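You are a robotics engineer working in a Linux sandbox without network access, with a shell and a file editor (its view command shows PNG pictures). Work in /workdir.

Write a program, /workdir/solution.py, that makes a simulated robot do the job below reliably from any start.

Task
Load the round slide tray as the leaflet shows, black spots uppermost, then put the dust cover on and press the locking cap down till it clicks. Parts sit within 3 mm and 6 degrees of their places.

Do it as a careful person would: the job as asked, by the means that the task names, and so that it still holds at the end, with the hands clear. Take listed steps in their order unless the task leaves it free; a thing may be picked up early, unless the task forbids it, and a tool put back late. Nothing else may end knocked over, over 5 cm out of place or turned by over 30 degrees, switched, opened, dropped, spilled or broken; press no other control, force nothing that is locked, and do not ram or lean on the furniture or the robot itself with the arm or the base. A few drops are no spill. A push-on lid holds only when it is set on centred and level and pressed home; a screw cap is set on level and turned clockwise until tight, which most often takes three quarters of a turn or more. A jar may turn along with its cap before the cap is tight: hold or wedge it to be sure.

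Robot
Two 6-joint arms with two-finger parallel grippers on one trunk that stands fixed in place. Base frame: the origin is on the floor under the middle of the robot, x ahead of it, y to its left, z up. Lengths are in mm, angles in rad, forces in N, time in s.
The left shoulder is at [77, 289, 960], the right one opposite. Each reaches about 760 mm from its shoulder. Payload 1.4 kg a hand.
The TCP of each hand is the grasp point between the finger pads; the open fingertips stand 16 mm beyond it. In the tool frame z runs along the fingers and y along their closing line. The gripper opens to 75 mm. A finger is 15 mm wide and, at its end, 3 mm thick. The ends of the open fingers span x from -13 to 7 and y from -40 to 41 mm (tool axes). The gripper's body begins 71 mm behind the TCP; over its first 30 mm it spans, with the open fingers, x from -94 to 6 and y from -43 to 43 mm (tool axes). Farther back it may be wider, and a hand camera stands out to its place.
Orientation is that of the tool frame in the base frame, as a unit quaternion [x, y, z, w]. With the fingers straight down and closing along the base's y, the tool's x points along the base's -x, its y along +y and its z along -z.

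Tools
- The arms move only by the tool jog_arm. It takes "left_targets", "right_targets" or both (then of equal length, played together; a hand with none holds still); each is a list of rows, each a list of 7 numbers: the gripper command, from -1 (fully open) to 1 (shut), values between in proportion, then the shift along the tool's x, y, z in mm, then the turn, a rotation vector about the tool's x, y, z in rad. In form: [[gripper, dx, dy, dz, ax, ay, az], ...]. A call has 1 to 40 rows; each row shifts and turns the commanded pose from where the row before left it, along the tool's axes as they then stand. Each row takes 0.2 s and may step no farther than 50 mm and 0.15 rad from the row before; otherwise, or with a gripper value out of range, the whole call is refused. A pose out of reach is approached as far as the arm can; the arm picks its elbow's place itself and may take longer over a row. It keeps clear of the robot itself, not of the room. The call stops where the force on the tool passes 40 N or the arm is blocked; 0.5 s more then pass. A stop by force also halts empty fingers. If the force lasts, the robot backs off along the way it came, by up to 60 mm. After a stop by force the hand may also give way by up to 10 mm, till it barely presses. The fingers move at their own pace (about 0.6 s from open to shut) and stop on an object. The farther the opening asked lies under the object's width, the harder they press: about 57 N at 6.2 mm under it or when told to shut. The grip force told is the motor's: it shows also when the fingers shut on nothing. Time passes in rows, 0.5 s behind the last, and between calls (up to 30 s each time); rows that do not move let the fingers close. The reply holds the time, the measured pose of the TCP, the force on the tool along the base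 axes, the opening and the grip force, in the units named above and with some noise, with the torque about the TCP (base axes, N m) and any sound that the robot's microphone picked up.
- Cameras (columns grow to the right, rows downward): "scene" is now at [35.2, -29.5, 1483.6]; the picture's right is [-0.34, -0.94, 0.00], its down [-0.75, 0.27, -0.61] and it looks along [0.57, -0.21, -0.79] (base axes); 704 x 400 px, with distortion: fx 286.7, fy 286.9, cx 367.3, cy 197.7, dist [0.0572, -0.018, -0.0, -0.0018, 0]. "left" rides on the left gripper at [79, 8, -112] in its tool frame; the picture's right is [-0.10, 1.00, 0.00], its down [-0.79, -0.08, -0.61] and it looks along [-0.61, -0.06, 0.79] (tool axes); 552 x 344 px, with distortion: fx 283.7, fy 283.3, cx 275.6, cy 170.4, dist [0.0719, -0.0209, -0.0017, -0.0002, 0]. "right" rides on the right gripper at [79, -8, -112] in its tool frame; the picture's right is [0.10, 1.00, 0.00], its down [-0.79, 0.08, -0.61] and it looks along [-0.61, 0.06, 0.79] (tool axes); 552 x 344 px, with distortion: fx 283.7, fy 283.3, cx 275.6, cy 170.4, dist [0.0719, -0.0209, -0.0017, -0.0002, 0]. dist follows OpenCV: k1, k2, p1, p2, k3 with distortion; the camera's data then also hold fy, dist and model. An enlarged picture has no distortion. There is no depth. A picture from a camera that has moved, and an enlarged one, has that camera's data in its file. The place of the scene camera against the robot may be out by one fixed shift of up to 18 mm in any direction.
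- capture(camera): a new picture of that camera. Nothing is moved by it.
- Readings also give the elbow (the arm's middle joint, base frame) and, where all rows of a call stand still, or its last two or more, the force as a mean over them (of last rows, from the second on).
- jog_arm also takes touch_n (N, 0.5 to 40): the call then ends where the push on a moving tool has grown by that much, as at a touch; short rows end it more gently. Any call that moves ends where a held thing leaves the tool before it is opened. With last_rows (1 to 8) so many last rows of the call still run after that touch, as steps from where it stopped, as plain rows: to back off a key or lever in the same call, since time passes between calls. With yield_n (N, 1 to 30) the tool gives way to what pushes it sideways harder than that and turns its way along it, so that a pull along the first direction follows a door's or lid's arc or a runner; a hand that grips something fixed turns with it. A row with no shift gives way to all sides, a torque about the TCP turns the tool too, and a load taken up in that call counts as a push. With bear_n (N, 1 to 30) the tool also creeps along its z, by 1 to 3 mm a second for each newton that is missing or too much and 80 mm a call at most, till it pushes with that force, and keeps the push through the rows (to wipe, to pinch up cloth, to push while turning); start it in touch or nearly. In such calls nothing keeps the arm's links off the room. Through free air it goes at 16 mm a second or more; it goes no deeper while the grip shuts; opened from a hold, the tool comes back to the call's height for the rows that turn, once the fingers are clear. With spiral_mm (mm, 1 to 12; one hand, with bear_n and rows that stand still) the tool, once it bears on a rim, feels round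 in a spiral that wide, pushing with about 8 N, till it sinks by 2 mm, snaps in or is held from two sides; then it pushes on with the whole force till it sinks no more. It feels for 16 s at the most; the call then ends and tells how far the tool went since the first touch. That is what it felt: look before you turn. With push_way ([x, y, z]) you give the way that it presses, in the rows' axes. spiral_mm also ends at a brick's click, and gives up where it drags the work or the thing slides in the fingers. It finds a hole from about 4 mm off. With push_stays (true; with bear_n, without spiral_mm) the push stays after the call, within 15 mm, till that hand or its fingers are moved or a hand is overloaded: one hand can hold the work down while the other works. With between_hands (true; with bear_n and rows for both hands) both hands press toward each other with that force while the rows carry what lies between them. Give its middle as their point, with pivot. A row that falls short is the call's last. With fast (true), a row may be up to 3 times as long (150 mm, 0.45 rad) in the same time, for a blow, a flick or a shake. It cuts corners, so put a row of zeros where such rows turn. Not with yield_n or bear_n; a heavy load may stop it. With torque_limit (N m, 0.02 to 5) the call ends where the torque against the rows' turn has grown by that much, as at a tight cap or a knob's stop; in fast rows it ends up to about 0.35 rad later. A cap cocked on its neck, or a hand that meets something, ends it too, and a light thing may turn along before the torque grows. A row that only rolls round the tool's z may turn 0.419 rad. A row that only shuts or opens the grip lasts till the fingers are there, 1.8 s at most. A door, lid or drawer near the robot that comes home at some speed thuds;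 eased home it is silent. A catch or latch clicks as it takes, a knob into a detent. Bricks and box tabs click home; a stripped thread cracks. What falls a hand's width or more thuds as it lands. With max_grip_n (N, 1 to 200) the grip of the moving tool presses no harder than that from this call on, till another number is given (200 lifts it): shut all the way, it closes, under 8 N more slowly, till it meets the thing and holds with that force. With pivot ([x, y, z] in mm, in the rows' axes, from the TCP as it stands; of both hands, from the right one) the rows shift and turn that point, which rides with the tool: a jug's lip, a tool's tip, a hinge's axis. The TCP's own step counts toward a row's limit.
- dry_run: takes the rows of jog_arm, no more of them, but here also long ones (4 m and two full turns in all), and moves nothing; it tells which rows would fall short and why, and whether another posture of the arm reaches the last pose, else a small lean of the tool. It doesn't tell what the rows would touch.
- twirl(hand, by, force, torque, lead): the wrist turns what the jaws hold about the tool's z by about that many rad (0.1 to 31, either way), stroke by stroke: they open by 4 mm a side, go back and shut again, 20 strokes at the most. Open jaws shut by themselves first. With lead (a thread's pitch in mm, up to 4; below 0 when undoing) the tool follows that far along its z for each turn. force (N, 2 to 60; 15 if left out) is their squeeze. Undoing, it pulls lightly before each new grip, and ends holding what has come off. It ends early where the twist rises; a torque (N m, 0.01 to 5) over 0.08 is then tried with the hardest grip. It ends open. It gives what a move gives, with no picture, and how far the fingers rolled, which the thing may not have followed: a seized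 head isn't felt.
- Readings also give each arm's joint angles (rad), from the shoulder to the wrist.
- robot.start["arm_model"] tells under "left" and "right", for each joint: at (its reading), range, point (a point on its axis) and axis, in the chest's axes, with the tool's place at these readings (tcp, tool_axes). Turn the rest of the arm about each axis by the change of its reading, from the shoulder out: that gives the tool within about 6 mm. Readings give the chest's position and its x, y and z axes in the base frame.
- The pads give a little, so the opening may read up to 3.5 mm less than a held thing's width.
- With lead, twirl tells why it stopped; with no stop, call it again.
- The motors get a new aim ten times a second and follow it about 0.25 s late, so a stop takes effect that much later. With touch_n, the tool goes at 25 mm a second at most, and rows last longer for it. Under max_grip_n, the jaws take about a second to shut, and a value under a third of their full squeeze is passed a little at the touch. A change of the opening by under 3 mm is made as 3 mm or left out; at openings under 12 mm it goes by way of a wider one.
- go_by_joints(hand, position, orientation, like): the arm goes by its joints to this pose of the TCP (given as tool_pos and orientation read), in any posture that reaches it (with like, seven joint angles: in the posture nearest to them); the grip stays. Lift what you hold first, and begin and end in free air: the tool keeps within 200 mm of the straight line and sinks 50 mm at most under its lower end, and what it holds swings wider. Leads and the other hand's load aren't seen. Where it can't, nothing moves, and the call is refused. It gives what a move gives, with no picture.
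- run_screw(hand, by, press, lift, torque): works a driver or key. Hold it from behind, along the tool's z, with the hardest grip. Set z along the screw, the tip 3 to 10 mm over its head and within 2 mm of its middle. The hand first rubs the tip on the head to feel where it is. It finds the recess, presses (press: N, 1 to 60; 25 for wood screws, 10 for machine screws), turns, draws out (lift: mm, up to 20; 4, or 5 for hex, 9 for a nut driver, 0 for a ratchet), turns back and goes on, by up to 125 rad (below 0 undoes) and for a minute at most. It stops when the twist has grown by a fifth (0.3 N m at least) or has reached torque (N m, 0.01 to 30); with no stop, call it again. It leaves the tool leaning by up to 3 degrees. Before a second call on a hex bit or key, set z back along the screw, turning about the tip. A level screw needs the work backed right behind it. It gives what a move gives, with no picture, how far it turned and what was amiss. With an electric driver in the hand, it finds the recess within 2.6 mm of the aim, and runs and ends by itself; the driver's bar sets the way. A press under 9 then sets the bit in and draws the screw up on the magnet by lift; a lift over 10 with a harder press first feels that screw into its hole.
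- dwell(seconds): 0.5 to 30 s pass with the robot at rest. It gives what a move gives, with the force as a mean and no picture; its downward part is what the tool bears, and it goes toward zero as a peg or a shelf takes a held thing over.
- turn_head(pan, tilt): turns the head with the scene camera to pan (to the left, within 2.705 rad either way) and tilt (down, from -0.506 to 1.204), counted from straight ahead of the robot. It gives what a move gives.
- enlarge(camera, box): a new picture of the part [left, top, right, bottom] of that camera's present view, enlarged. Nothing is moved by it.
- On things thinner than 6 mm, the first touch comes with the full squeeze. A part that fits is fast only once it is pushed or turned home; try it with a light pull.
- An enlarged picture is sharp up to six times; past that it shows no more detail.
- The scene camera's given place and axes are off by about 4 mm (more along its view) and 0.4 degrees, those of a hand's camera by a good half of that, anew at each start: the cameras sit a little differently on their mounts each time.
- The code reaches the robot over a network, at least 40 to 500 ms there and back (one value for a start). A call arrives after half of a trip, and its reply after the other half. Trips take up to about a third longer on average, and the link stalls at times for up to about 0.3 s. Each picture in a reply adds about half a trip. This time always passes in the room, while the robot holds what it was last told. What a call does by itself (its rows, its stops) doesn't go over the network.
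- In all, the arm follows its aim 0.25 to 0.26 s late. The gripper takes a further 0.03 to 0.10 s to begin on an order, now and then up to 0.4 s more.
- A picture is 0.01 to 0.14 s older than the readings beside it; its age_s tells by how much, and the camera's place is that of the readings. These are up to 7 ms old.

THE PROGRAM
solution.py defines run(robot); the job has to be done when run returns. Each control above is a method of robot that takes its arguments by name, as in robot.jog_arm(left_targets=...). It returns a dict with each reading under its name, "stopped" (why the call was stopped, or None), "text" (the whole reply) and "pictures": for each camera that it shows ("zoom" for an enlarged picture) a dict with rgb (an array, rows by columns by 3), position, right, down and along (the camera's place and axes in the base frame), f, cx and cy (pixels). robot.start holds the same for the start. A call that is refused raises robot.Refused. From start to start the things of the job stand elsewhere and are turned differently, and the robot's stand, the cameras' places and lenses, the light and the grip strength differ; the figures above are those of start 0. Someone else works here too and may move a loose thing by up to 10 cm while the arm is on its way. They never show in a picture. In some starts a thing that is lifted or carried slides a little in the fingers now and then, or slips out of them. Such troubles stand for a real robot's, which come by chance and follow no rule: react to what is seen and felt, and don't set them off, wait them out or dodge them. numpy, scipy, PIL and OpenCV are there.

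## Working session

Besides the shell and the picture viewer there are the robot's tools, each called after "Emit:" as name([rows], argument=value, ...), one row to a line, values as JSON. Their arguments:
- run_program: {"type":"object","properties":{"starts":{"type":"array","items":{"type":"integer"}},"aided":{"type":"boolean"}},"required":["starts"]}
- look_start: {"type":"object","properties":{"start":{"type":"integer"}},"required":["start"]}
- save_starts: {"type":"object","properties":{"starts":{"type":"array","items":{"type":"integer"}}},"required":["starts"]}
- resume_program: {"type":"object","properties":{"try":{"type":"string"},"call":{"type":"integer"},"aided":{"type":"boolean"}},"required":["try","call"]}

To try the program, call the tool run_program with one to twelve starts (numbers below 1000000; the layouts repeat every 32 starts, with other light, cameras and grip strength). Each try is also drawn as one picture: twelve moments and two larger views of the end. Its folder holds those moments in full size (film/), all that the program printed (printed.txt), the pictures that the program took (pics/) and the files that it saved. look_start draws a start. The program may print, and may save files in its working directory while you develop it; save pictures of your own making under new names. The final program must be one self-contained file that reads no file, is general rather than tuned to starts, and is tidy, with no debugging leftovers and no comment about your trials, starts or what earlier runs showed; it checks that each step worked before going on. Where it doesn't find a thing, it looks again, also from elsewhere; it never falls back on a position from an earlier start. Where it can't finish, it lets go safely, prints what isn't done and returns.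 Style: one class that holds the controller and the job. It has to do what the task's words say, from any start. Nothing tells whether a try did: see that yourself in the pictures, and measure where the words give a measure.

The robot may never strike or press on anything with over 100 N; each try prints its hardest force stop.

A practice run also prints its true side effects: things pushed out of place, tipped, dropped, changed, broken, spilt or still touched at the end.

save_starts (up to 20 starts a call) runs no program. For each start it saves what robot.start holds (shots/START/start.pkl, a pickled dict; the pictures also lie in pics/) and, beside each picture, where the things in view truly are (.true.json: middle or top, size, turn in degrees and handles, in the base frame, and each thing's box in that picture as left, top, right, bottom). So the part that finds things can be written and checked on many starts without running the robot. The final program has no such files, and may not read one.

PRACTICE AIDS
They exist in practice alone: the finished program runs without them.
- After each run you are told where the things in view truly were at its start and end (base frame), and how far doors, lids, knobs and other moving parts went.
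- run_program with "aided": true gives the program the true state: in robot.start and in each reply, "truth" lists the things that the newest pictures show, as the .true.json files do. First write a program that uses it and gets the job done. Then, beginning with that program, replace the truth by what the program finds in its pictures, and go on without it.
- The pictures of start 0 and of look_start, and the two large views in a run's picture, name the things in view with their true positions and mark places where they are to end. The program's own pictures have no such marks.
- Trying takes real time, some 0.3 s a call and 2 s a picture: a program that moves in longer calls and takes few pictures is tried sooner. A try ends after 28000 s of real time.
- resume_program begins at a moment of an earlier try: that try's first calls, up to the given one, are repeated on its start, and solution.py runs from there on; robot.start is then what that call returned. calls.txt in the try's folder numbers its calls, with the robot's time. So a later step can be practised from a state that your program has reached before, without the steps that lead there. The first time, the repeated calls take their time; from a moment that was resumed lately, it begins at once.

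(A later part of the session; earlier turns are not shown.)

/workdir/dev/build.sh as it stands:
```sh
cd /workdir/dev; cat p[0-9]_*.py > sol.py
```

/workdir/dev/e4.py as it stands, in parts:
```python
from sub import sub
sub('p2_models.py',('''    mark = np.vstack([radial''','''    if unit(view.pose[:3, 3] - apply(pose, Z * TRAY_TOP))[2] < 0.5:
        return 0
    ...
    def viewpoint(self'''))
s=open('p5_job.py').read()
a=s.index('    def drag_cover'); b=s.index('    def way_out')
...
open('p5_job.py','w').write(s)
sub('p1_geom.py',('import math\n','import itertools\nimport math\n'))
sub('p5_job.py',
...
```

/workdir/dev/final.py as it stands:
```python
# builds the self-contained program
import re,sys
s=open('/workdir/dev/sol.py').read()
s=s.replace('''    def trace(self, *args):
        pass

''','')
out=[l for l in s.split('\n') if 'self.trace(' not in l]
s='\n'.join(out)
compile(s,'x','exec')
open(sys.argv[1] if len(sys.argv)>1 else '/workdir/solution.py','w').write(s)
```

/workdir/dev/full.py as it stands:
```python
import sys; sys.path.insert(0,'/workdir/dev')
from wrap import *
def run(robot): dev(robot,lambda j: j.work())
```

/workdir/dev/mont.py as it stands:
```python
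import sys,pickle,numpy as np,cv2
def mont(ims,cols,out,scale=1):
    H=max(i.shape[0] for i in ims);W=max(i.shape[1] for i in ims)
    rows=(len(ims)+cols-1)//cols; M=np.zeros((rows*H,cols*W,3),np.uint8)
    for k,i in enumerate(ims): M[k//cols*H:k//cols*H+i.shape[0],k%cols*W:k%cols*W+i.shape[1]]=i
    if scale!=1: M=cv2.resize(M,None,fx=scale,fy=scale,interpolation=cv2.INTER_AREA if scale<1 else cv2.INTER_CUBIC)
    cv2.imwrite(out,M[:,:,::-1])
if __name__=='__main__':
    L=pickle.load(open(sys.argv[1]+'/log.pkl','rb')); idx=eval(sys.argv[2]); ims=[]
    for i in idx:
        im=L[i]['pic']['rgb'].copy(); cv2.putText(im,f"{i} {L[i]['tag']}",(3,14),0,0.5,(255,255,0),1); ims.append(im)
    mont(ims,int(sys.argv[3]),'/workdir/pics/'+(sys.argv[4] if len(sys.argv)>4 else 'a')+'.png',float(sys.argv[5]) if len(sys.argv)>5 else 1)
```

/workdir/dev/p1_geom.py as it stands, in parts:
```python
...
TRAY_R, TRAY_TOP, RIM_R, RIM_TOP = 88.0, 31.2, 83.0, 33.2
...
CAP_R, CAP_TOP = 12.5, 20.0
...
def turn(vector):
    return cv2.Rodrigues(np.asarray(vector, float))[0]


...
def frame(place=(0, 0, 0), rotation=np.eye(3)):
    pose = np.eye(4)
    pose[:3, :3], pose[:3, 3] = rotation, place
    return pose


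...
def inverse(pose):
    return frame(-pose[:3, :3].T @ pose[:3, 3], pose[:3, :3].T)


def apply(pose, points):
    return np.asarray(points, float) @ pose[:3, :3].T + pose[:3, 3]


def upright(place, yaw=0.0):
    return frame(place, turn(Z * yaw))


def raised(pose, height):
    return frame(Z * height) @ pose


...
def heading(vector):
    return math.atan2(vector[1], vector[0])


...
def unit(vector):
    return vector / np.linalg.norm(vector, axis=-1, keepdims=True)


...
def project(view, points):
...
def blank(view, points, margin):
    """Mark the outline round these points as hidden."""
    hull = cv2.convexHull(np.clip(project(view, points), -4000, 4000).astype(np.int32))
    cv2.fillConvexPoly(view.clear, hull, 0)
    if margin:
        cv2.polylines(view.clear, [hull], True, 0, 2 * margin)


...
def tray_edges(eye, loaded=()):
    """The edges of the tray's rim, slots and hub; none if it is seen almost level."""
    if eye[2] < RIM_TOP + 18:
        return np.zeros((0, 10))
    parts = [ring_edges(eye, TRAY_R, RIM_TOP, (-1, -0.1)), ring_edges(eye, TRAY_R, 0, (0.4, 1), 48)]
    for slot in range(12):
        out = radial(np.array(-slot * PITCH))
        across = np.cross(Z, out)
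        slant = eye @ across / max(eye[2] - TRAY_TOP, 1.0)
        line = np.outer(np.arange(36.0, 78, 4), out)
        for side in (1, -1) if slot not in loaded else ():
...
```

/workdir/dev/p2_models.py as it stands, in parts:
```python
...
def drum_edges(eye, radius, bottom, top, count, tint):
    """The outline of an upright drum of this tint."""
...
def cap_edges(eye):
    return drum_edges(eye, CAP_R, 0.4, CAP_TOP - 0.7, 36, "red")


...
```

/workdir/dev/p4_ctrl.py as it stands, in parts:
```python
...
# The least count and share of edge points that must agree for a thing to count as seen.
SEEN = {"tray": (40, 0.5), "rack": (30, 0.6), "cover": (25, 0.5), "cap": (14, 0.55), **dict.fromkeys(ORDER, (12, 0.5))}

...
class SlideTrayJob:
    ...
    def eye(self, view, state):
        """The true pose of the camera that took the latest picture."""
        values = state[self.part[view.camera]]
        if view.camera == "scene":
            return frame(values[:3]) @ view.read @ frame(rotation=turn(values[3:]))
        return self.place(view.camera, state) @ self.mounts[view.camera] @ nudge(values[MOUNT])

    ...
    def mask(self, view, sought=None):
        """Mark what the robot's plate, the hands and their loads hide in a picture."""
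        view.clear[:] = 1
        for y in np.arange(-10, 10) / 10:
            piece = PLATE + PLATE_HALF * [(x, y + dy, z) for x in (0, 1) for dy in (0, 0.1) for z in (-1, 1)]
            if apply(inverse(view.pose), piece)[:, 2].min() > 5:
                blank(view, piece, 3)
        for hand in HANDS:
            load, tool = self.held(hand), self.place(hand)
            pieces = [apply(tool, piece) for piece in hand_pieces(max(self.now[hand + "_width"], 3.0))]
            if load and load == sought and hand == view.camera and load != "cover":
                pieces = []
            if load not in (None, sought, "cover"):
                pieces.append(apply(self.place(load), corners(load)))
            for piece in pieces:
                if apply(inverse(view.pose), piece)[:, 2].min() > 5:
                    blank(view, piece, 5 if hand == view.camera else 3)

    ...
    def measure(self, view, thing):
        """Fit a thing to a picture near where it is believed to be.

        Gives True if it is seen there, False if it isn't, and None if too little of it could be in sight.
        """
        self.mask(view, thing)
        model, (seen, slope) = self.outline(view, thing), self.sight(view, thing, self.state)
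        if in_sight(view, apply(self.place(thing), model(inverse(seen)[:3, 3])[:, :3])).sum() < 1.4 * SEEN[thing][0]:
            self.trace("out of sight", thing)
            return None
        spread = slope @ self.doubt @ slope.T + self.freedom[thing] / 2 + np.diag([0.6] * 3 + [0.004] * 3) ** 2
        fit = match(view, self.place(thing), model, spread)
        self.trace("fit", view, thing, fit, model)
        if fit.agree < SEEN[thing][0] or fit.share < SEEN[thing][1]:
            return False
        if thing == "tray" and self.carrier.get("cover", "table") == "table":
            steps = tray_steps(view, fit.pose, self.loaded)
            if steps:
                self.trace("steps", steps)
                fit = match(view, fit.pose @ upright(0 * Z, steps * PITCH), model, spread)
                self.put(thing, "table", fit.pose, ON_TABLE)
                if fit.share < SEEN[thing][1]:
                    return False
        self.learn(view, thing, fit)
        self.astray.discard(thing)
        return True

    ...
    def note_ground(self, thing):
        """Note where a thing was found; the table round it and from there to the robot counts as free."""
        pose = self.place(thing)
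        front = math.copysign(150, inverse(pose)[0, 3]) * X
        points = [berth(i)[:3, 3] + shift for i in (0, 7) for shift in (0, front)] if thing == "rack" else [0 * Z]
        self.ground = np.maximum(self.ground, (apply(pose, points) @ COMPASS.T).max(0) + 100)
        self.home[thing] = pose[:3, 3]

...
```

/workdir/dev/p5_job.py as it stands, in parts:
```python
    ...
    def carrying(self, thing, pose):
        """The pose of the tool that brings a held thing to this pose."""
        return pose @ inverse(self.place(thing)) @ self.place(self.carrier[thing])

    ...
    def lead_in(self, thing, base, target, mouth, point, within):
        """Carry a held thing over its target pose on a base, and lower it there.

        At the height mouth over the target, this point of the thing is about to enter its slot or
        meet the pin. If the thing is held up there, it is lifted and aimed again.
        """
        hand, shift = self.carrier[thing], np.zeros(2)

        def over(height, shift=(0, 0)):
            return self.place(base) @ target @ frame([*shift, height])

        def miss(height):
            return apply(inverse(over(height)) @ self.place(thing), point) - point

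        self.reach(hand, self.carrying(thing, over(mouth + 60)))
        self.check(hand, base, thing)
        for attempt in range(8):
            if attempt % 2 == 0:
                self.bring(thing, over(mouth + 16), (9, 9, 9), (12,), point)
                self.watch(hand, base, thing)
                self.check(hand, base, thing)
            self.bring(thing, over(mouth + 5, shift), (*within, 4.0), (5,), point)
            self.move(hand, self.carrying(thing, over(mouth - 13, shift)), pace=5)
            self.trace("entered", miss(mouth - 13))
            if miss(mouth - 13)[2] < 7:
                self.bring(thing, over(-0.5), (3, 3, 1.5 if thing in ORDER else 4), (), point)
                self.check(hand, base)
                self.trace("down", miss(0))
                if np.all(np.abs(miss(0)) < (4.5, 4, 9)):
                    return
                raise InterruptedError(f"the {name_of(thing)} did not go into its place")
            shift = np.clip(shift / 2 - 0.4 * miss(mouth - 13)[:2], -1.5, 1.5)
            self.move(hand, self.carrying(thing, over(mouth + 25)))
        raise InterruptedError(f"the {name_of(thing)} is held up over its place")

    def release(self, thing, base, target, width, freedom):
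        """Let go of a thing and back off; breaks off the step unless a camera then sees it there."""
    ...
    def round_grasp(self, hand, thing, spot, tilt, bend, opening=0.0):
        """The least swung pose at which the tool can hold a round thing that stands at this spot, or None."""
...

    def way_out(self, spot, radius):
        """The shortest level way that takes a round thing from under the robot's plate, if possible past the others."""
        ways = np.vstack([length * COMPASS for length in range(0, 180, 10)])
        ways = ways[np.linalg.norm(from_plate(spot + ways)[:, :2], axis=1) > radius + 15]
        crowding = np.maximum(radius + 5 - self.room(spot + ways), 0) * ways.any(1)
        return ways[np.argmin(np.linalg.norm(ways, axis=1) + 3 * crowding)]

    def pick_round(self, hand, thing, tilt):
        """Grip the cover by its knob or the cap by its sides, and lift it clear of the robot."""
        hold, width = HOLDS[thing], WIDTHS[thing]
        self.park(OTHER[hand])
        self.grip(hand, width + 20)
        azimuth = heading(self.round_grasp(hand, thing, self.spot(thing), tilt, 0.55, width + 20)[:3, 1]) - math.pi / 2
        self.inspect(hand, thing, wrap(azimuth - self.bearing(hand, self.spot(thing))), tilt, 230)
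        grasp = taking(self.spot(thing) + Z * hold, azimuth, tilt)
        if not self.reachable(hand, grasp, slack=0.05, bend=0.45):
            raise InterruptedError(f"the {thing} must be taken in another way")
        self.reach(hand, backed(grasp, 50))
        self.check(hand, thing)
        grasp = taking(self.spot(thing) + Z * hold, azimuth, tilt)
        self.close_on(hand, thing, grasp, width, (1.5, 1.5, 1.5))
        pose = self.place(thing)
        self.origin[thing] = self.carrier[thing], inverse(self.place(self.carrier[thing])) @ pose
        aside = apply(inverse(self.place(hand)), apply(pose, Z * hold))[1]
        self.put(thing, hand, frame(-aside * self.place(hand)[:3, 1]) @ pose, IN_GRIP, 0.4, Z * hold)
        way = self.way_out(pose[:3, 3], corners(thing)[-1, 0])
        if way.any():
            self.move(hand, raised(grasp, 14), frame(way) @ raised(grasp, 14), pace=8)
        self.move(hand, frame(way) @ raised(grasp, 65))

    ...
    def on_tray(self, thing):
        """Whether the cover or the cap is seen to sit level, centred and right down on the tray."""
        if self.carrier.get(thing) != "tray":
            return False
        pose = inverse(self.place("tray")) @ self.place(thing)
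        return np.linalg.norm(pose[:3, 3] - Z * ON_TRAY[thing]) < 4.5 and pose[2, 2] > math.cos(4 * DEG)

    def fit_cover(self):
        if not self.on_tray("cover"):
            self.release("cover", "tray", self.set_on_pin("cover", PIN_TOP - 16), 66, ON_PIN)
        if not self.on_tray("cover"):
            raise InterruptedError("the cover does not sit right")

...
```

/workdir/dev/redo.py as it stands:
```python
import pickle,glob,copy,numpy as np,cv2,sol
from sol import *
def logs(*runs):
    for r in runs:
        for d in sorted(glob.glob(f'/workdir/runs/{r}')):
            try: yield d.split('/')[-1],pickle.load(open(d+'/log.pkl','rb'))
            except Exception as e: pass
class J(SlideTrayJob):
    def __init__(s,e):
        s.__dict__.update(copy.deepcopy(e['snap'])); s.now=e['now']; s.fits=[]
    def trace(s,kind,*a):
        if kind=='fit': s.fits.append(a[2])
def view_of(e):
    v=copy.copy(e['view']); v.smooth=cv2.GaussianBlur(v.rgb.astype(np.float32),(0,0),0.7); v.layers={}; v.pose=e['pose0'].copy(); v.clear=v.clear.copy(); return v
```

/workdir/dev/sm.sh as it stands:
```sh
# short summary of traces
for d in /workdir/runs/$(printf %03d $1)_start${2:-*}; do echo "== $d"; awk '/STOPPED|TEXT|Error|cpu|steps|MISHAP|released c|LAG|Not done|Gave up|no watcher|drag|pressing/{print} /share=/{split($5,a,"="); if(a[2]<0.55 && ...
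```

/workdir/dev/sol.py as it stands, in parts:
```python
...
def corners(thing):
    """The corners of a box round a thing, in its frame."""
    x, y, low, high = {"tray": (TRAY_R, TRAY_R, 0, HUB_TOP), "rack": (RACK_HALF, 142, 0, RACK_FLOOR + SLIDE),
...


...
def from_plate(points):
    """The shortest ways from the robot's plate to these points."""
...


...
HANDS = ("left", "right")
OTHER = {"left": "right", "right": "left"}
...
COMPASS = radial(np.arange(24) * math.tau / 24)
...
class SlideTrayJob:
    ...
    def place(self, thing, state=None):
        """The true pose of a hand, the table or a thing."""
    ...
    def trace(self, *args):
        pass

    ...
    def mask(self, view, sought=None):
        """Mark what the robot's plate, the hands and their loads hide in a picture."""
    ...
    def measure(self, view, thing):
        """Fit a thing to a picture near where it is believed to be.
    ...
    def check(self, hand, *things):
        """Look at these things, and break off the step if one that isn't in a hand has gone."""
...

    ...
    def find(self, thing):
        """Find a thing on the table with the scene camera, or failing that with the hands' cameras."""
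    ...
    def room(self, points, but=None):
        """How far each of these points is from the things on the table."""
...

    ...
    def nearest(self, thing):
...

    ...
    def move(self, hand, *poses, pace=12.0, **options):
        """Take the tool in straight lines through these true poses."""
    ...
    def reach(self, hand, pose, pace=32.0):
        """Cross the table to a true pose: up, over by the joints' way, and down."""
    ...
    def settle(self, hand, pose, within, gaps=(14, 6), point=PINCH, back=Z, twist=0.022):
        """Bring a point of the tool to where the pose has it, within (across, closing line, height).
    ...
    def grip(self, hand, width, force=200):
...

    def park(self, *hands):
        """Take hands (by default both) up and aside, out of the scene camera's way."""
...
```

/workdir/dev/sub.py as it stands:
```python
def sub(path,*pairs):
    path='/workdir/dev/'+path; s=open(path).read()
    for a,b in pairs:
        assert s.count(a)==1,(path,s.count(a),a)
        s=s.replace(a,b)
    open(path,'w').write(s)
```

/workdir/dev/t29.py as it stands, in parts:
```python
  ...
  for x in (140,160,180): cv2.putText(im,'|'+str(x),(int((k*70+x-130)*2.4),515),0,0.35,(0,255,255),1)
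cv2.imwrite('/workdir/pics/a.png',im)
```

```bash
cd /workdir/dev; python3 - <<'E'
from sub import sub
s=open('p5_job.py').read()
a=s.index('    def way_out('); b=s.index('    def pick_round(')
s=s[:a]+'''    def way_out(self, thing, spot, gap):
        """The shortest level way that takes a round thing this far from the robot's plate, over free ground if it can."""
        ways, radius = np.vstack([length * COMPASS for length in range(0, 200, 10)]), corners(thing)[-1, 0]
        ways = ways[np.linalg.norm(from_plate(spot + ways)[:, :2], axis=1) > gap]
        free = np.minimum(self.room(spot + ways, thing) - 5, (self.ground - (spot + ways) @ COMPASS.T).min(1))
        return ways[np.argmin(np.linalg.norm(ways, axis=1) + 3 * np.maximum(radius - free, 0) * ways.any(1))]

    def draw_out(self):
        """While the cover's knob is too near the robot's plate, slide the cover out with the fingertips on its top."""
        for _ in range(4):
            hand, spot = self.nearest("cover")[0], self.spot("cover")
            if self.carrier["cover"] != "table" or np.linalg.norm(from_plate(spot)[:2]) > 42:
                return
            way = self.way_out("cover", spot, 58)
            poses = (self.round_grasp(hand, "cover", spot + 75 * side, 0.0, 0.55) for side in COMPASS[np.argsort(-COMPASS @ way)])
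            pose = next((pose for pose in poses if pose is not None), None)
            if pose is None:
                return
            self.trace("draw out", hand, way)
            self.park(OTHER[hand])
            self.grip(hand, 0)
            self.reach(hand, raised(pose, 50))
            self.check(hand, "cover")
            self.settle(hand, pose, (3, 3, 2), (12,))
            self.astray.add("cover")
            self.move(hand, raised(pose, -11), frame(way + 20 * unit(way)) @ raised(pose, -11), pace=6)
            self.move(hand, raised(self.place(hand), 70))
            self.find("cover")

'''+s[b:]
open('p5_job.py','w').write(s)
sub('p5_job.py',
('''        way = self.way_out(pose[:3, 3], corners(thing)[-1, 0])
        if way.any():
            self.move(hand, raised(grasp, 14), frame(way) @ raised(grasp, 14), pace=8)
''','''        way = self.way_out(thing, pose[:3, 3], corners(thing)[-1, 0] + 15)
        if way.any():
            self.settle(hand, raised(grasp, 25), (5, 5, 3), (), twist=0.1)
            self.move(hand, frame(way) @ raised(grasp, 25), pace=8)
'''),
('''        if not self.on_tray("cover"):
            self.release(''','''        if not self.on_tray("cover"):
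            self.draw_out()
            self.release('''))
E
sh build.sh; python3 final.py /tmp/final.py; cp full.py ../solution.py; grep -n "note_ground" p*.py
```

```text
p4_ctrl.py:314:                        self.note_ground(thing)
p4_ctrl.py:320:    def note_ground(self, thing):
```

Emit:
run_program(starts=[13,47,41,43,39,38])

```text
start 13: the program ran to its end; ended at 596 s after 377 calls; force stops 0; side effects: none; picture: runs/035_start13/film.png
truly, at the start (base frame, mm): round slide tray middle [378.0, -191.0, 784.0], turned 61.0 degrees; blue slide middle [537.0, 69.0, 771.0], turned -75.0 degrees; yellow slide middle [508.0, 173.0, 771.0], turned -75.0 degrees; red slide middle [556.0, 0.0, 771.0], turned -75.0 degrees; white slide middle [489.0, 243.0, 771.0], turned -75.0 degrees; green slide middle [518.0, 139.0, 771.0], turned -75.0 degrees; orange slide middle [547.0, 34.0, 771.0], turned -75.0 degrees; purple slide middle [499.0, 208.0, 771.0], turned -75.0 degrees; pink slide middle [527.0, 104.0, 771.0], turned -75.0 degrees; dust cover middle [478.0, -460.0, 757.0], turned -100.0 degrees; locking cap middle [564.0, -172.0, 750.0], turned 158.0 degrees; black divider middle [395.0, 580.0, 756.0], turned -90.0 degrees; front cover middle [485.0, 580.0, 756.0], turned -90.0 degrees; ribbed board middle [485.0, 665.0, 747.0], turned -90.0 degrees; yellow ticket pad middle [398.0, 750.0, 758.0], turned -90.0 degrees; blue ticket pad middle [572.0, 580.0, 758.0], turned -90.0 degrees
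truly, at the end (base frame, mm): round slide tray middle [374.0, -189.0, 784.0], turned 53.0 degrees; blue slide middle [419.0, -223.0, 771.0], turned 53.0 degrees; yellow slide middle [396.0, -241.0, 771.0], turned 23.0 degrees; red slide middle [367.0, -246.0, 771.0], turned -7.0 degrees; white slide middle [340.0, -235.0, 771.0], turned -37.0 degrees; green slide middle [322.0, -211.0, 771.0], turned -67.0 degrees; orange slide middle [318.0, -182.0, 771.0], turned -97.0 degrees; purple slide middle [329.0, -155.0, 771.0], turned -127.0 degrees; pink slide middle [352.0, -136.0, 771.0], turned -157.0 degrees; dust cover middle [375.0, -189.0, 799.0], turned -61.0 degrees; locking cap middle [374.0, -189.0, 827.0], turned 163.0 degrees; black divider middle [395.0, 580.0, 756.0], turned -90.0 degrees; front cover middle [485.0, 580.0, 756.0], turned -90.0 degrees

start 47: the program ran to its end; ended at 680 s after 403 calls; force stops 0; side effects: none; picture: runs/035_start47/film.png
truly, at the start (base frame, mm): round slide tray middle [430.0, -194.0, 784.0], turned -112.0 degrees; blue slide middle [519.0, 61.0, 771.0], turned -153.0 degrees; yellow slide middle [615.0, 111.0, 771.0], turned -153.0 degrees; red slide middle [455.0, 28.0, 771.0], turned -153.0 degrees; white slide middle [678.0, 144.0, 771.0], turned -153.0 degrees; green slide middle [583.0, 95.0, 771.0], turned -153.0 degrees; orange slide middle [487.0, 45.0, 771.0], turned -153.0 degrees; purple slide middle [646.0, 128.0, 771.0], turned -153.0 degrees; pink slide middle [551.0, 78.0, 771.0], turned -153.0 degrees; dust cover middle [184.0, -435.0, 757.0], turned -61.0 degrees; locking cap middle [249.0, -286.0, 750.0], turned 90.0 degrees; slide sorter middle [567.0,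 86.0, 751.0], turned -153.0 degrees; type leaflet middle [468.0, -503.0, 873.0], turned 45.0 degrees
truly, at the end (base frame, mm): round slide tray middle [426.0, -195.0, 784.0], turned 66.0 degrees; blue slide middle [478.0, -218.0, 771.0], turned 66.0 degrees; yellow slide middle [459.0, -241.0, 771.0], turned 36.0 degrees; red slide middle [433.0, -251.0, 771.0], turned 6.0 degrees; white slide middle [404.0, -247.0, 771.0], turned -24.0 degrees; green slide middle [380.0, -228.0, 771.0], turned -54.0 degrees; orange slide middle [369.0, -201.0, 771.0], turned -84.0 degrees; purple slide middle [373.0, -172.0, 771.0], turned -114.0 degrees; pink slide middle [392.0, -149.0, 771.0], turned -144.0 degrees; dust cover middle [426.0, -195.0, 799.0], turned -7.0 degrees; locking cap middle [426.0, -195.0, 827.0], turned 42.0 degrees; type leaflet middle [468.0, -503.0, 873.0], turned 45.0 degrees

start 41: the program ran to its end; ended at 712 s after 407 calls; force stops 0; side effects: none; picture: runs/035_start41/film.png
truly, at the start (base frame, mm): round slide tray middle [553.0, -170.0, 784.0], turned -100.0 degrees; blue slide middle [513.0, 117.0, 771.0], turned -110.0 degrees; yellow slide middle [550.0, 218.0, 771.0], turned -110.0 degrees; red slide middle [487.0, 50.0, 771.0], turned -110.0 degrees; white slide middle [575.0, 286.0, 771.0], turned -110.0 degrees; green slide middle [538.0, 185.0, 771.0], turned -110.0 degrees; orange slide middle [500.0, 83.0, 771.0], turned -110.0 degrees; purple slide middle [563.0, 252.0, 771.0], turned -110.0 degrees; pink slide middle [525.0, 151.0, 771.0], turned -110.0 degrees; dust cover middle [525.0, -546.0, 757.0], turned -24.0 degrees; locking cap middle [419.0, -319.0, 750.0], turned -9.0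 degrees; black divider middle [445.0, 580.0, 756.0], turned -90.0 degrees; front cover middle [535.0, 580.0, 756.0], turned -90.0 degrees; yellow ticket pad middle [448.0, 750.0, 758.0], turned -90.0 degrees; ribbed board middle [535.0, 665.0, 747.0], turned -90.0 degrees; slide sorter middle [531.0, 168.0, 751.0], turned -110.0 degrees
truly, at the end (base frame, mm): round slide tray middle [548.0, -175.0, 784.0], turned 54.0 degrees; blue slide middle [594.0, -208.0, 771.0], turned 54.0 degrees; yellow slide middle [571.0, -227.0, 771.0], turned 24.0 degrees; red slide middle [542.0, -232.0, 771.0], turned -6.0 degrees; white slide middle [514.0, -221.0, 771.0], turned -36.0 degrees; green slide middle [496.0, -198.0, 771.0], turned -66.0 degrees; orange slide middle [491.0, -169.0, 771.0], turned -96.0 degrees; purple slide middle [502.0, -142.0, 771.0], turned -126.0 degrees; pink slide middle [525.0, -122.0, 771.0], turned -156.0 degrees; dust cover middle [548.0, -174.0, 799.0], turned 19.0 degrees; locking cap middle [548.0, -175.0, 827.0], turned 8.0 degrees; black divider middle [445.0, 580.0, 756.0], turned -90.0 degrees

start 43: the program ran to its end; ended at 670 s after 411 calls; force stops 0; side effects: none; picture: runs/035_start43/film.png
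truly, at the start (base frame, mm): round slide tray middle [547.0, -133.0, 784.0], turned 90.0 degrees; blue slide middle [571.0, 175.0, 771.0], turned -91.0 degrees; yellow slide middle [573.0, 283.0, 771.0], turned -91.0 degrees; red slide middle [570.0, 103.0, 771.0], turned -91.0 degrees; white slide middle [575.0, 355.0, 771.0], turned -91.0 degrees; green slide middle [573.0, 247.0, 771.0], turned -91.0 degrees; orange slide middle [570.0, 139.0, 771.0], turned -91.0 degrees; purple slide middle [574.0, 319.0, 771.0], turned -91.0 degrees; pink slide middle [572.0, 211.0, 771.0], turned -91.0 degrees; dust cover middle [532.0, -352.0, 757.0], turned -90.0 degrees; locking cap middle [396.0, -307.0, 750.0], turned -176.0 degrees; black divider middle [444.0, 630.0, 756.0], turned -90.0 degrees; front cover middle [535.0, 630.0, 756.0], turned -90.0 degrees; yellow ticket pad middle [448.0, 800.0, 758.0], turned -90.0 degrees; ribbed board middle [535.0, 715.0, 747.0], turned -90.0 degrees
truly, at the end (base frame, mm): round slide tray middle [543.0, -139.0, 784.0], turned 98.0 degrees; blue slide middle [598.0, -131.0, 771.0], turned 98.0 degrees; yellow slide middle [595.0, -160.0, 771.0], turned 68.0 degrees; red slide middle [578.0, -184.0, 771.0], turned 38.0 degrees; white slide middle [550.0, -195.0, 771.0], turned 8.0 degrees; green slide middle [521.0, -192.0, 771.0], turned -22.0 degrees; orange slide middle [497.0, -174.0, 771.0], turned -52.0 degrees; purple slide middle [487.0, -146.0, 771.0], turned -82.0 degrees; pink slide middle [490.0, -118.0, 771.0], turned -112.0 degrees; dust cover middle [543.0, -139.0, 799.0], turned -66.0 degrees; locking cap middle [543.0, -139.0, 827.0], turned -156.0 degrees; black divider middle [444.0, 630.0, 756.0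], turned -90.0 degrees

start 39: the program ran to its end; ended at 621 s after 359 calls; force stops 0; side effects: none; picture: runs/035_start39/film.png
truly, at the start (base frame, mm): round slide tray middle [483.0, -157.0, 784.0], turned -84.0 degrees; blue slide middle [490.0, 111.0, 771.0], turned -65.0 degrees; yellow slide middle [444.0, 208.0, 771.0], turned -65.0 degrees; red slide middle [520.0, 45.0, 771.0], turned -65.0 degrees; white slide middle [414.0, 274.0, 771.0], turned -65.0 degrees; green slide middle [459.0, 176.0, 771.0], turned -65.0 degrees; orange slide middle [505.0, 78.0, 771.0], turned -65.0 degrees; purple slide middle [429.0, 241.0, 771.0], turned -65.0 degrees; pink slide middle [475.0, 143.0, 771.0], turned -65.0 degrees; dust cover middle [459.0, -449.0, 757.0], turned 71.0 degrees; locking cap middle [304.0, -270.0, 750.0], turned 82.0 degrees; black divider middle [395.0, 580.0, 756.0], turned -90.0 degrees; front cover middle [485.0, 580.0, 756.0], turned -90.0 degrees; ribbed board middle [485.0, 665.0, 747.0], turned -90.0 degrees; yellow ticket pad middle [398.0, 750.0, 758.0], turned -90.0 degrees; blue ticket pad middle [572.0, 580.0, 758.0], turned -90.0 degrees
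truly, at the end (base frame, mm): round slide tray middle [482.0, -155.0, 784.0], turned 70.0 degrees; blue slide middle [535.0, -175.0, 771.0], turned 70.0 degrees; yellow slide middle [518.0, -199.0, 771.0], turned 40.0 degrees; red slide middle [492.0, -211.0, 771.0], turned 10.0 degrees; white slide middle [463.0, -208.0, 771.0], turned -20.0 degrees; green slide middle [438.0, -191.0, 771.0], turned -50.0 degrees; orange slide middle [425.0, -165.0, 771.0], turned -80.0 degrees; purple slide middle [428.0, -135.0, 771.0], turned -110.0 degrees; pink slide middle [446.0, -111.0, 771.0], turned -140.0 degrees; dust cover middle [483.0, -155.0, 799.0], turned 111.0 degrees; locking cap middle [482.0, -155.0, 827.0], turned 64.0 degrees; black divider middle [395.0, 580.0, 756.0], turned -90.0 degrees; front cover middle [485.0, 580.0, 756.0], turned -90.0 degrees

start 38: the program ran to its end; ended at 784 s after 408 calls; force stops 0; side effects: none; picture: runs/035_start38/film.png
truly, at the start (base frame, mm): round slide tray middle [620.0, -76.0, 784.0], turned -60.0 degrees; blue slide middle [453.0, 91.0, 771.0], turned -50.0 degrees; yellow slide middle [383.0, 174.0, 771.0], turned -50.0 degrees; red slide middle [499.0, 36.0, 771.0], turned -50.0 degrees; white slide middle [336.0, 229.0, 771.0], turned -50.0 degrees; green slide middle [406.0, 146.0, 771.0], turned -50.0 degrees; orange slide middle [476.0, 64.0, 771.0], turned -50.0 degrees; purple slide middle [360.0, 201.0, 771.0], turned -50.0 degrees; pink slide middle [429.0, 119.0, 771.0], turned -50.0 degrees; dust cover middle [795.0, -302.0, 757.0], turned 2.0 degrees; locking cap middle [538.0, -207.0, 750.0], turned -89.0 degrees; slide sorter middle [418.0, 133.0, 751.0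], turned -50.0 degrees; slide leaflet middle [555.0, 335.0, 873.0], turned -42.0 degrees; front cover middle [74.0, 470.0, 756.0], turned -45.0 degrees
truly, at the end (base frame, mm): round slide tray middle [619.0, -77.0, 784.0], turned 97.0 degrees; blue slide middle [675.0, -70.0, 771.0], turned 97.0 degrees; yellow slide middle [671.0, -99.0, 771.0], turned 67.0 degrees; red slide middle [653.0, -123.0, 771.0], turned 37.0 degrees; white slide middle [626.0, -134.0, 771.0], turned 7.0 degrees; green slide middle [597.0, -130.0, 771.0], turned -23.0 degrees; orange slide middle [573.0, -112.0, 771.0], turned -53.0 degrees; purple slide middle [562.0, -84.0, 771.0], turned -83.0 degrees; pink slide middle [567.0, -55.0, 771.0], turned -113.0 degrees; dust cover middle [620.0, -77.0, 799.0], turned 24.0 degrees; locking cap middle [619.0, -77.0, 827.0], turned -79.0 degrees; blue ticket pad middle [136.0, 532.0, 758.0], turned -45.0 degrees; box leaflet middle [149.0, 750.0, 873.0], turned 135.0 degrees; ribbed board middle [14.0, 530.0, 747.0], turned -45.0 degrees
```

```bash
cd /workdir; sh dev/sm.sh 35 | head -90
```

```text
== /workdir/runs/035_start13
[79] t=128.8 no watcher
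[181] t=288.4 no watcher
[280] t=444.5 no watcher
[346] t=543.5 released cover [ 0.5 -0.4 -0.3 -0.   0.1 -0. ]
[375] t=585.6 released cap [-0.1  0.1 -0.4  0.3 -0.  -0. ]
cpu 28.995704993 clock 595.8 calls 377 pics 101
== /workdir/runs/035_start38
[294] t=570.6 drag right cover 66.0 40.0 [-110.     1.3   -0. ]
#89 right cover n=16 share=0.25 [-0.2  0.6  1.1] [ 1.1 -1.  -0. ]
#91 right cover n=24 share=0.38 [ 0.4 -0.5 -1.1] [ 0.2  0.1 -0. ]
[328] t=641.6 entered [1.5 0.  9.9]
#93 right cover n=22 share=0.33 [ 0.6 -0.1  2.8] [ 2.  -0.1  0. ]
[339] t=657.6 released cover [ 0.7 -0.5 -0.1 -0.1 -0.  -0. ]
[360] t=701.6 entered [-0.5  0.1  9.3]
[365] t=710.1 entered [0.  0.2 9.7]
[373] t=721.6 entered [ 5.   1.6 11.9]
[377] t=728.7 entered [-1.2  0.1  8.8]
[385] t=740.3 entered [ 0.7 -0.3 10.5]
[389] t=747.5 entered [0.3 0.3 9.9]
[406] t=770.7 released cap [ 0.1  0.1 -0.2  0.1 -0.   0. ]
cpu 31.510826767 clock 783.6 calls 408 pics 109
== /workdir/runs/035_start39
#88 right cover n=25 share=0.46 [-0.2 -0.1 -1.3] [-0.6  0.4  0. ]
#90 right cover n=29 share=0.54 [-0.3 -0.6  0.2] [-0.3  0.2 -0. ]
[328] t=561.0 released cover [ 0.7 -0.3 -0.2 -0.1 -0.  -0. ]
[357] t=609.5 released cap [-0.1 -0.1 -0.5  0.2  0.1  0. ]
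cpu 28.489919096 clock 621.4 calls 359 pics 102
== /workdir/runs/035_start41
[83] t=149.6 entered [ 1.9  0.3 11.5]
[236] t=412.1 entered [ 1.7  0.4 11.3]
#88 right cover n=27 share=0.50 [-0.5 -0.2 -0.3] [-0.6  0.4  0. ]
[345] t=599.2 MISHAP the tray is not where it was
#97 right cover n=24 share=0.44 [-0.1  0.   0.1] [-0.  0. -0.]
[375] t=648.5 released cover [ 0.8  0.6 -0.2 -0.1  0.2 -0. ]
[405] t=699.6 released cap [ 0.1 -0.  -0.5  0.1  0.1 -0. ]
cpu 28.880100302 clock 711.5 calls 407 pics 111
== /workdir/runs/035_start43
[122] t=208.6 entered [ 1.6 -0.6 10.7]
[282] t=462.8 entered [ 1.9  4.  11.5]
[288] t=470.9 entered [ 2.9  2.  11.6]
#92 right cover n=25 share=0.46 [-0.5  0.1 -0.6] [-0.5  0.2 -0. ]
[379] t=610.6 released cover [ 0.3 -0.4 -0.2 -0.   0.1 -0. ]
[409] t=659.0 released cap [-0.  -0.1 -0.6 -0.   0.1 -0. ]
cpu 27.245788859 clock 670.0 calls 411 pics 106
== /workdir/runs/035_start47
[54] t=99.2 entered [ 5.9 -3.6 13.5]
#23 right blue n=19 share=0.53 [-0.3 -0.1 -0.3] [0.1 0.9 0.1]
[115] t=196.9 entered [ 6.3  2.5 13.4]
[168] t=289.0 MISHAP the white slide did not go into its place
[184] t=307.0 entered [ 2.3 -1.6 12.7]
[372] t=619.6 released cover [ 0.1  0.1  0.2 -0.1  0.2 -0. ]
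[401] t=668.5 released cap [ 0.1  0.  -0.6 -0.1  0.  -0. ]
cpu 26.58177657 clock 679.5 calls 403 pics 110
```

```bash
cd /workdir; grep -B12 -A8 "MISHAP" runs/035_start41/trace.txt | cut -c1-130; grep -B22 -A3 "MISHAP" runs/035_start47/trace.txt | cut -c1-130; awk '/plan cap/{f=1} f' runs/035_start38/trace.txt | cut -c1-130 | sed -n '8,75p'
```

```text
    settle 12 [2.6 0.6 2.6] [-0.2 -0.6 -0.1]
    settle 0 [ 0.4  0.2 -0.3] [-0.  -0.1 -0.1]
#89 left tray n=116 share=0.82 [-0.4 -1.6 -1. ] [-0.2  0.1 -0.4]
#89 left cover n=52 share=0.62 [ 1.4 -0.3 -0.9] [0.1 0.4 0. ]
#90 right tray n=98 share=0.77 [ 0.4  0.2 -0.2] [ 0.   0.1 -0.2]
#90 right cover n=30 share=0.56 [-0.2  0.1  0.2] [-0.1  0.  -0. ]
    settle 5 [-0.2  1.  -0.3] [-0.2 -0.4 -0. ]
    settle 0 [2.3 0.7 4.8] [-0.  -0.3  0.2]
    settle 0 [-0.7  0.3 -0.6] [0.1 0.  0.2]
[343] t=597.8 entered [0.8 1.1 3.9]
    settle 0 [ 0. -1. -3.] [0.2 0.3 0.3]
#91 right tray n=39 share=0.65 [-0.4  0.5 -0. ] [ 0.   0.  -0.2]
[345] t=599.2 MISHAP the tray is not where it was
[345] t=599.2 MARK mishap
Mishap: the tray is not where it was.
[349] t=603.4 find tray
#96 scene tray n=179 share=0.88 [ 1.6  1.3 -0. ] [0.  0.  0.2]
[354] t=615.3 MARK cover
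#97 right tray n=105 share=0.74 [-0.8  1.1 -0.5] [0.  0.1 0.4]
#97 right cover n=24 share=0.44 [-0.1  0.   0.1] [-0.  0. -0.]
    settle 12 [3.5 2.8 1.3] [-0.3 -0.5 -0.3]
#42 left rack n=110 share=0.85 [ 0.1 -0.6 -4.5] [-0.2  0.3 -0.1]
#42 left white n=32 share=0.97 [-0.6  0.2 -0.9] [-0.1 -0.9 -0.2]
    settle 22 [ 2.7 -0.7 -5.2] [-0.   0.2 -0.2]
    settle 8 [-0.7  0.6 -1.6] [ 0.  -0.   0.3]
    settle 0 [ 0.  -0.6  0.6] [0.  0.2 0.1]
[154] t=265.8 gripped white 1.9
#43 left rack n=78 share=0.91 [-0.2 -0.8 -1.1] [-0.1  0.2 -0.3]
#44 left tray n=63 share=0.80 [-2.7  1.4  0.9] [0.  0.1 0. ]
#44 left white n=32 share=1.00 [ 0.6 -0.   0.9] [ 0.1 -1.3  0. ]
    settle 12 [ 3.1 -1.  -1.2] [-0.  -0.1 -0.2]
    settle 0 [ 2.3 -0.7  2. ] [ 0.2 -0.5 -0.4]
#45 right tray n=162 share=0.80 [ 1.1 -1.3 -0. ] [-0.1  0.   0.3]
#45 right white n=49 share=0.88 [-1.3  0.3 -2.1] [-0.1  0.5 -0. ]
#46 left tray n=130 share=0.90 [ 0.  -0.3  0.6] [-0.1  0.  -0.2]
#46 left white n=31 share=1.00 [-0.4  0.1 -0. ] [0.  1.  0.1]
    settle 5 [0.2 1.3 1. ] [-0.4  0.2  0.5]
    settle 0 [ 0.3 -0.3  0.8] [ 0.3 -0.3 -0. ]
[166] t=287.7 entered [ 0.4 -1.3 -0.7]
    settle 0 [-0.4  2.3 -1.4] [ 0.2 -0.2  0. ]
#47 left tray n=91 share=0.70 [1.8 4.5 0.3] [-0.   0.1  0.2]
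    surprise 0 34
[168] t=289.0 down [-4.6 -0.6  0.8]
[168] t=289.0 MISHAP the white slide did not go into its place
[168] t=289.0 MARK mishap
Mishap: the white slide did not go into its place.
[172] t=293.2 MARK slot3
[352] t=685.5 out of sight tray
#97 right cap n=36 share=0.90 [ 0.2  0.  -1.1] [-0.1 -0.5 -0. ]
    settle 12 [-0.1  1.2 -4.1] [-0.1  0.3 -0. ]
    settle 0 [-0.6 -0.3 -1. ] [ 0.   0.4 -0. ]
#98 left tray n=84 share=0.77 [-0.5 -1.4 -2.1] [ 0.2 -0.  -0. ]
[356] t=695.4 out of sight cap
#99 right tray n=74 share=0.76 [-0.4  1.  -0.8] [ 0.   0.1 -0.2]
#99 right cap n=31 share=0.78 [ 0.5  0.1 -0.3] [-0.3 -0.  -0. ]
    settle 5 [-0.5  0.4 -1.8] [0.  0.  0.1]
    settle 0 [0.1 0.2 0.9] [ 0.  -0.1  0. ]
[360] t=701.6 entered [-0.5  0.1  9.3]
    settle 5 [-1.  -0.1 -0.7] [0.1 0.1 0. ]
    settle 0 [ 1.4 -0.4  1.7] [ 0.1 -0.2 -0. ]
    settle 0 [ 0.4 -0.5  2. ] [ 0.1 -0.1 -0. ]
[365] t=710.1 entered [0.  0.2 9.7]
    settle 12 [1.4 0.2 9.4] [-0.2 -0.6  0.1]
    settle 0 [0.6 1.5 0.1] [-0.1 -0.  -0.2]
#100 left tray n=86 share=0.79 [ 0.4 -0.3 -0.5] [ 0.1 -0.1  0.1]
[369] t=715.0 out of sight cap
#101 right tray n=72 share=0.73 [ 0.4 -0.4 -0.4] [ 0.  -0.  -0.2]
#101 right cap n=37 share=0.93 [ 0.4  0.1 -0.1] [ 0.  -0.7 -0. ]
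    settle 5 [ 0.2 -0.3 -3.4] [ 0.   0.5 -0. ]
    settle 0 [-0.3 -0.3 -2.6] [-0.   0.1 -0. ]
[373] t=721.6 entered [ 5.   1.6 11.9]
    settle 5 [ 0.  -0.8  1.5] [ 0.  -0.4 -0.1]
    settle 0 [ 0.2 -0.2  0.7] [-0.2 -0.3 -0. ]
[377] t=728.7 entered [-1.2  0.1  8.8]
    settle 12 [ 0.6 -0.8  6.1] [-0.2 -0.4 -0. ]
    settle 0 [-0.8 -0.1 -4. ] [-0.1  0.6  0. ]
#102 left tray n=85 share=0.80 [ 0.3 -0.1 -0.3] [-0.  -0.1 -0. ]
[381] t=733.6 out of sight cap
#103 right tray n=72 share=0.74 [ 0.3 -0.2 -0.3] [ 0.  -0.  -0.1]
#103 right cap n=34 share=0.85 [ 0.4  0.1 -0. ] [ 0.3 -0.5 -0. ]
    settle 5 [-0.4 -0.6 -5.7] [-0.1  0.8 -0.1]
    settle 0 [ 0.1 -0.5 -3. ] [-0.1  0.1 -0.1]
[385] t=740.3 entered [ 0.7 -0.3 10.5]
    settle 5 [-0.4  0.7 -1.9] [-0.1  0.2 -0.1]
    settle 0 [-0.7 -0.1 -2.7] [0.1 0.3 0.2]
[389] t=747.5 entered [0.3 0.3 9.9]
    settle 12 [1.1 0.7 5.5] [-0.1 -0.6  0. ]
    settle 0 [ 0.1  1.  -1.1] [0.1 0.2 0.2]
#104 left tray n=83 share=0.77 [ 0.3 -0.2 -0.1] [ 0.  -0.1  0. ]
[393] t=752.4 out of sight cap
#105 right tray n=75 share=0.77 [ 0.2 -0.7 -0.1] [-0.  -0.  -0.3]
#105 right cap n=34 share=0.85 [ 0.5  0.1 -0.1] [ 0.1 -0.5 -0. ]
    settle 5 [-1.7 -0.3 -7.3] [0.1 0.7 0.1]
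    settle 0 [ 0.7 -0.5 -0.7] [0.1 0.3 0.2]
[397] t=758.7 entered [-1.9  0.5  1.6]
    settle 0 [ 1.8 -0.9 -1.1] [ 0.1 -0.4  0.2]
#106 right tray n=61 share=0.74 [-0.4  0.6 -0.5] [-0.   0.   0.1]
[399] t=760.0 down [-0.8 -0.1  1.4]
[400] t=762.6 press 12 [-3.8, -0.1, 4.9] [-1.  -0.3 -0.2]
   TEXT 401 heard: snap
[401] t=764.2 press 24 [-6.5, -3.5, 8.6] [-1.7 -0.3 -1.8]
#107 right tray n=66 share=0.75 [ 0.3  0.3 -0.2] [-0.   0.1  0.2]
#107 right cap n=38 share=0.95 [-0.2  0.1 -0.1] [ 0.2 -0.  -0. ]
#108 left tray n=88 share=0.81 [ 0.4 -0.1 -0.1] [-0.1 -0.1 -0. ]
#108 left cap n=41 share=1.00 [0.2 0.  0. ] [-0. -0.  0.]
[406] t=770.7 released cap [ 0.1  0.1 -0.2  0.1 -0.   0. ]
The tray is loaded, covered and locked.
left off [-0.8 -0.4 -0.  -0.8 -2.4 -1.1] gain% [-0.5  0.3  0.1  0.3  0.2 -0.6] foot [ 3.1 -1.6 -0.3] mount [1.4 0.3 0.9] [-0.1  0.
right off [ 0.6 -0.3 -0.1 -0.9  2.  -0.6] gain% [-0.2  0.4  0.3  0.5 -0.3 -0.2] foot [ 0.9 -4.1 -0.2] mount [-0.8 -2.6 -1.9] [-0. 
scene [4.1 8.3 2.7] table [0.3]
cpu 31.510826767 clock 783.6 calls 408 pics 109
```

```bash
cd /workdir/dev; python3 - <<'E'
from redo import *
from mont import mont
ims=[]
for name,L in logs('035_*'):
    for i,e in enumerate(L):
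        j=J(e); cam=e['view'].camera
        if j.carrier.get('cap') in HANDS and cam in HANDS and cam!=j.carrier['cap'] and 'tray' in e['tag']:
            v=view_of(e); j.measure(v,'tray'); j.mask(v,'cap'); p=j.place('cap')
            c=project(v,apply(p,Z*10)).astype(int); im=v.rgb.copy(); edge=cv2.Canny(v.clear*255,50,100)>0; im[edge]=(0,255,255)
            im=cv2.resize(cv2.getRectSubPix(im,(120,120),(float(c[0]),float(c[1]))),None,fx=3,fy=3,interpolation=cv2.INTER_CUBIC)
            cv2.putText(im,f'{name[4:]} {i}{e["tag"]}',(3,350),0,.5,(255,255,0),1); ims.append(im); break
mont(ims,3,'/workdir/pics/a.png')
E
```

```text
(no output)
```

View /workdir/pics/a.png

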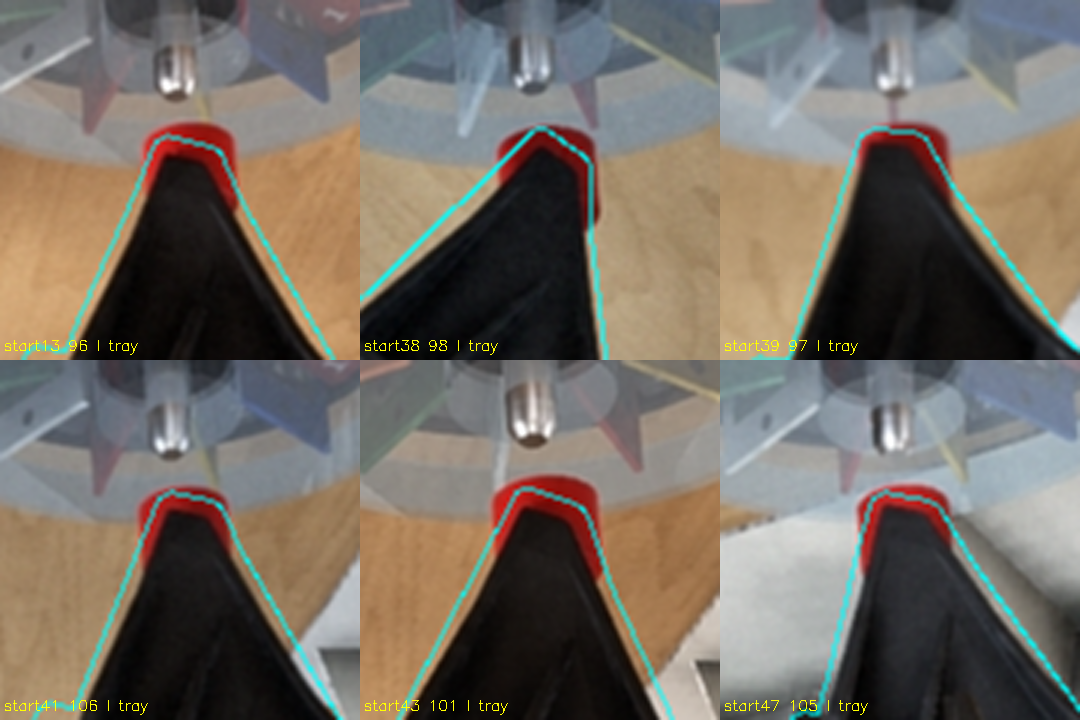

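```bash
cd /workdir/dev; python3 - <<'E'
from sub import sub
sub('p1_geom.py',('if eye[2] < RIM_TOP + 18:','if eye[2] < RIM_TOP + 26:'))
sub('p2_models.py',('drum_edges(eye, CAP_R, 0.4, CAP_TOP - 0.7, 36, "red")','drum_edges(eye, CAP_R, 0.4, CAP_TOP - 0.7, 48, "red")'))
sub('p4_ctrl.py',
('blank(view, piece, 5 if hand == view.camera else 3)','blank(view, piece, 5 if hand == view.camera else 0 if load == sought == "cap" else 3)'),
('"cap": (14, 0.55)','"cap": (13, 0.55)'),
('''        if fit.agree < SEEN[thing][0] or fit.share < SEEN[thing][1]:
            return False
''','''        if fit.share < SEEN[thing][1]:
            return False
        if fit.agree < SEEN[thing][0]:
            return None
'''))
sub('p5_job.py',
('''            self.move(hand, self.carrying(thing, over(mouth - 13, shift)), pace=5)
            self.trace("entered", miss(mouth - 13))
            if miss(mouth - 13)[2] < 7:
''','''            for depth in (13, 28):
                self.move(hand, self.carrying(thing, over(mouth - depth, shift)), pace=5)
                self.trace("entered", depth, shift, miss(mouth - 13))
                if not -6 < miss(mouth)[2] < -2.3:
                    break
            if miss(mouth)[2] < -6:
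'''),
('(4.5, 4, 9)','(7, 5, 9)'),
('''            shift = np.clip(shift / 2 - 0.4 * miss(mouth - 13)[:2], -1.5, 1.5)
''','''            slid = miss(mouth)[:2] - shift
            shift = np.clip(shift / 2 - 0.4 * slid, -1.5, 1.5)
            if np.linalg.norm(slid) < 2:
                shift[0] = (-1) ** (attempt + 1) * min(1.2 + 0.4 * attempt, 3)
'''),
('''        meet the pin. If the thing is held up there, it is lifted and aimed again.
''','''        meet the pin. A thing that has begun to enter is pushed a little harder. One that is held up
        is lifted and aimed again: against the way it slid, or else to and fro along its x.
'''),
('''        pose = self.place(thing)
        self.origin[thing] = self.carrier[thing], inverse(self.place(self.carrier[thing])) @ pose
''','''        pose = self.place(thing)
        pose = pose @ upright(0 * Z, azimuth - heading(pose[:3, 0]))
        self.origin[thing] = self.carrier[thing], inverse(self.place(self.carrier[thing])) @ pose
'''))
E
sh build.sh; sed -i 's/split(\$0,a,"\["); n=split(a\[3\],b," ")/split($0,a,"["); n=split(a[4],b," ")/' sm.sh; python3 - <<'E'
from redo import *
np.set_printoptions(precision=1,suppress=True)
for name,L in logs('035_*','032_*'):
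    for i,e in enumerate(L):
        j=J(e); cam=e['view'].camera
        if j.carrier.get('cap') in HANDS and cam in HANDS and cam!=j.carrier['cap'] and 'tray' in e['tag']:
            v=view_of(e); j.measure(v,'tray'); p=j.place('cap'); t=j.place(j.carrier['cap']); r=j.measure(v,'cap'); f=j.fits[-1]; az=turn(Z*(heading(t[:3,1])-math.pi/2))
            print(name,i,r,f.agree,round(f.share,2),(f.pose-p)[:3,3]@az,(j.place('cap')-p)[:3,3]@az)
E
```

```text
035_start13 96 True 27 0.9 [ 2.5  0.3 -0.8] [ 2.   0.  -0.8]
035_start38 98 True 31 0.97 [ 1.8 -0.6  0.9] [ 1.5 -0.4  0.8]
035_start38 100 True 32 1.0 [ 1.7  0.8 -1.3] [ 1.5  0.5 -1.2]
035_start38 102 True 31 0.97 [ 1.9  0.1 -0.1] [ 1.7  0.  -0.1]
035_start38 104 True 32 1.0 [2.2 0.  0.2] [ 1.9 -0.1  0.1]
035_start39 97 True 25 0.93 [ 1.  -0.  -0.6] [ 0.8  0.  -0.4]
035_start41 106 True 26 0.96 [ 1.2  0.2 -0.3] [ 0.9  0.  -0.3]
035_start43 101 True 28 0.93 [ 1.8  0.2 -0.2] [ 1.4 -0.1 -0.2]
035_start47 105 True 27 0.96 [ 1.3  0.4 -0.3] [ 1.   0.1 -0.4]
032_start12 99 True 27 0.93 [ 0.9  0.1 -0.3] [ 0.6  0.  -0.3]
032_start15 122 True 26 0.96 [ 1.5 -0.2  0.7] [ 1.  -0.2  0.4]
032_start5 99 True 29 1.0 [ 2.4 -0.1 -0.3] [ 2.  -0.2 -0.3]
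032_start6 117 True 33 1.0 [ 2.8 -0.3  0.8] [ 2.3 -0.4  0.6]
```

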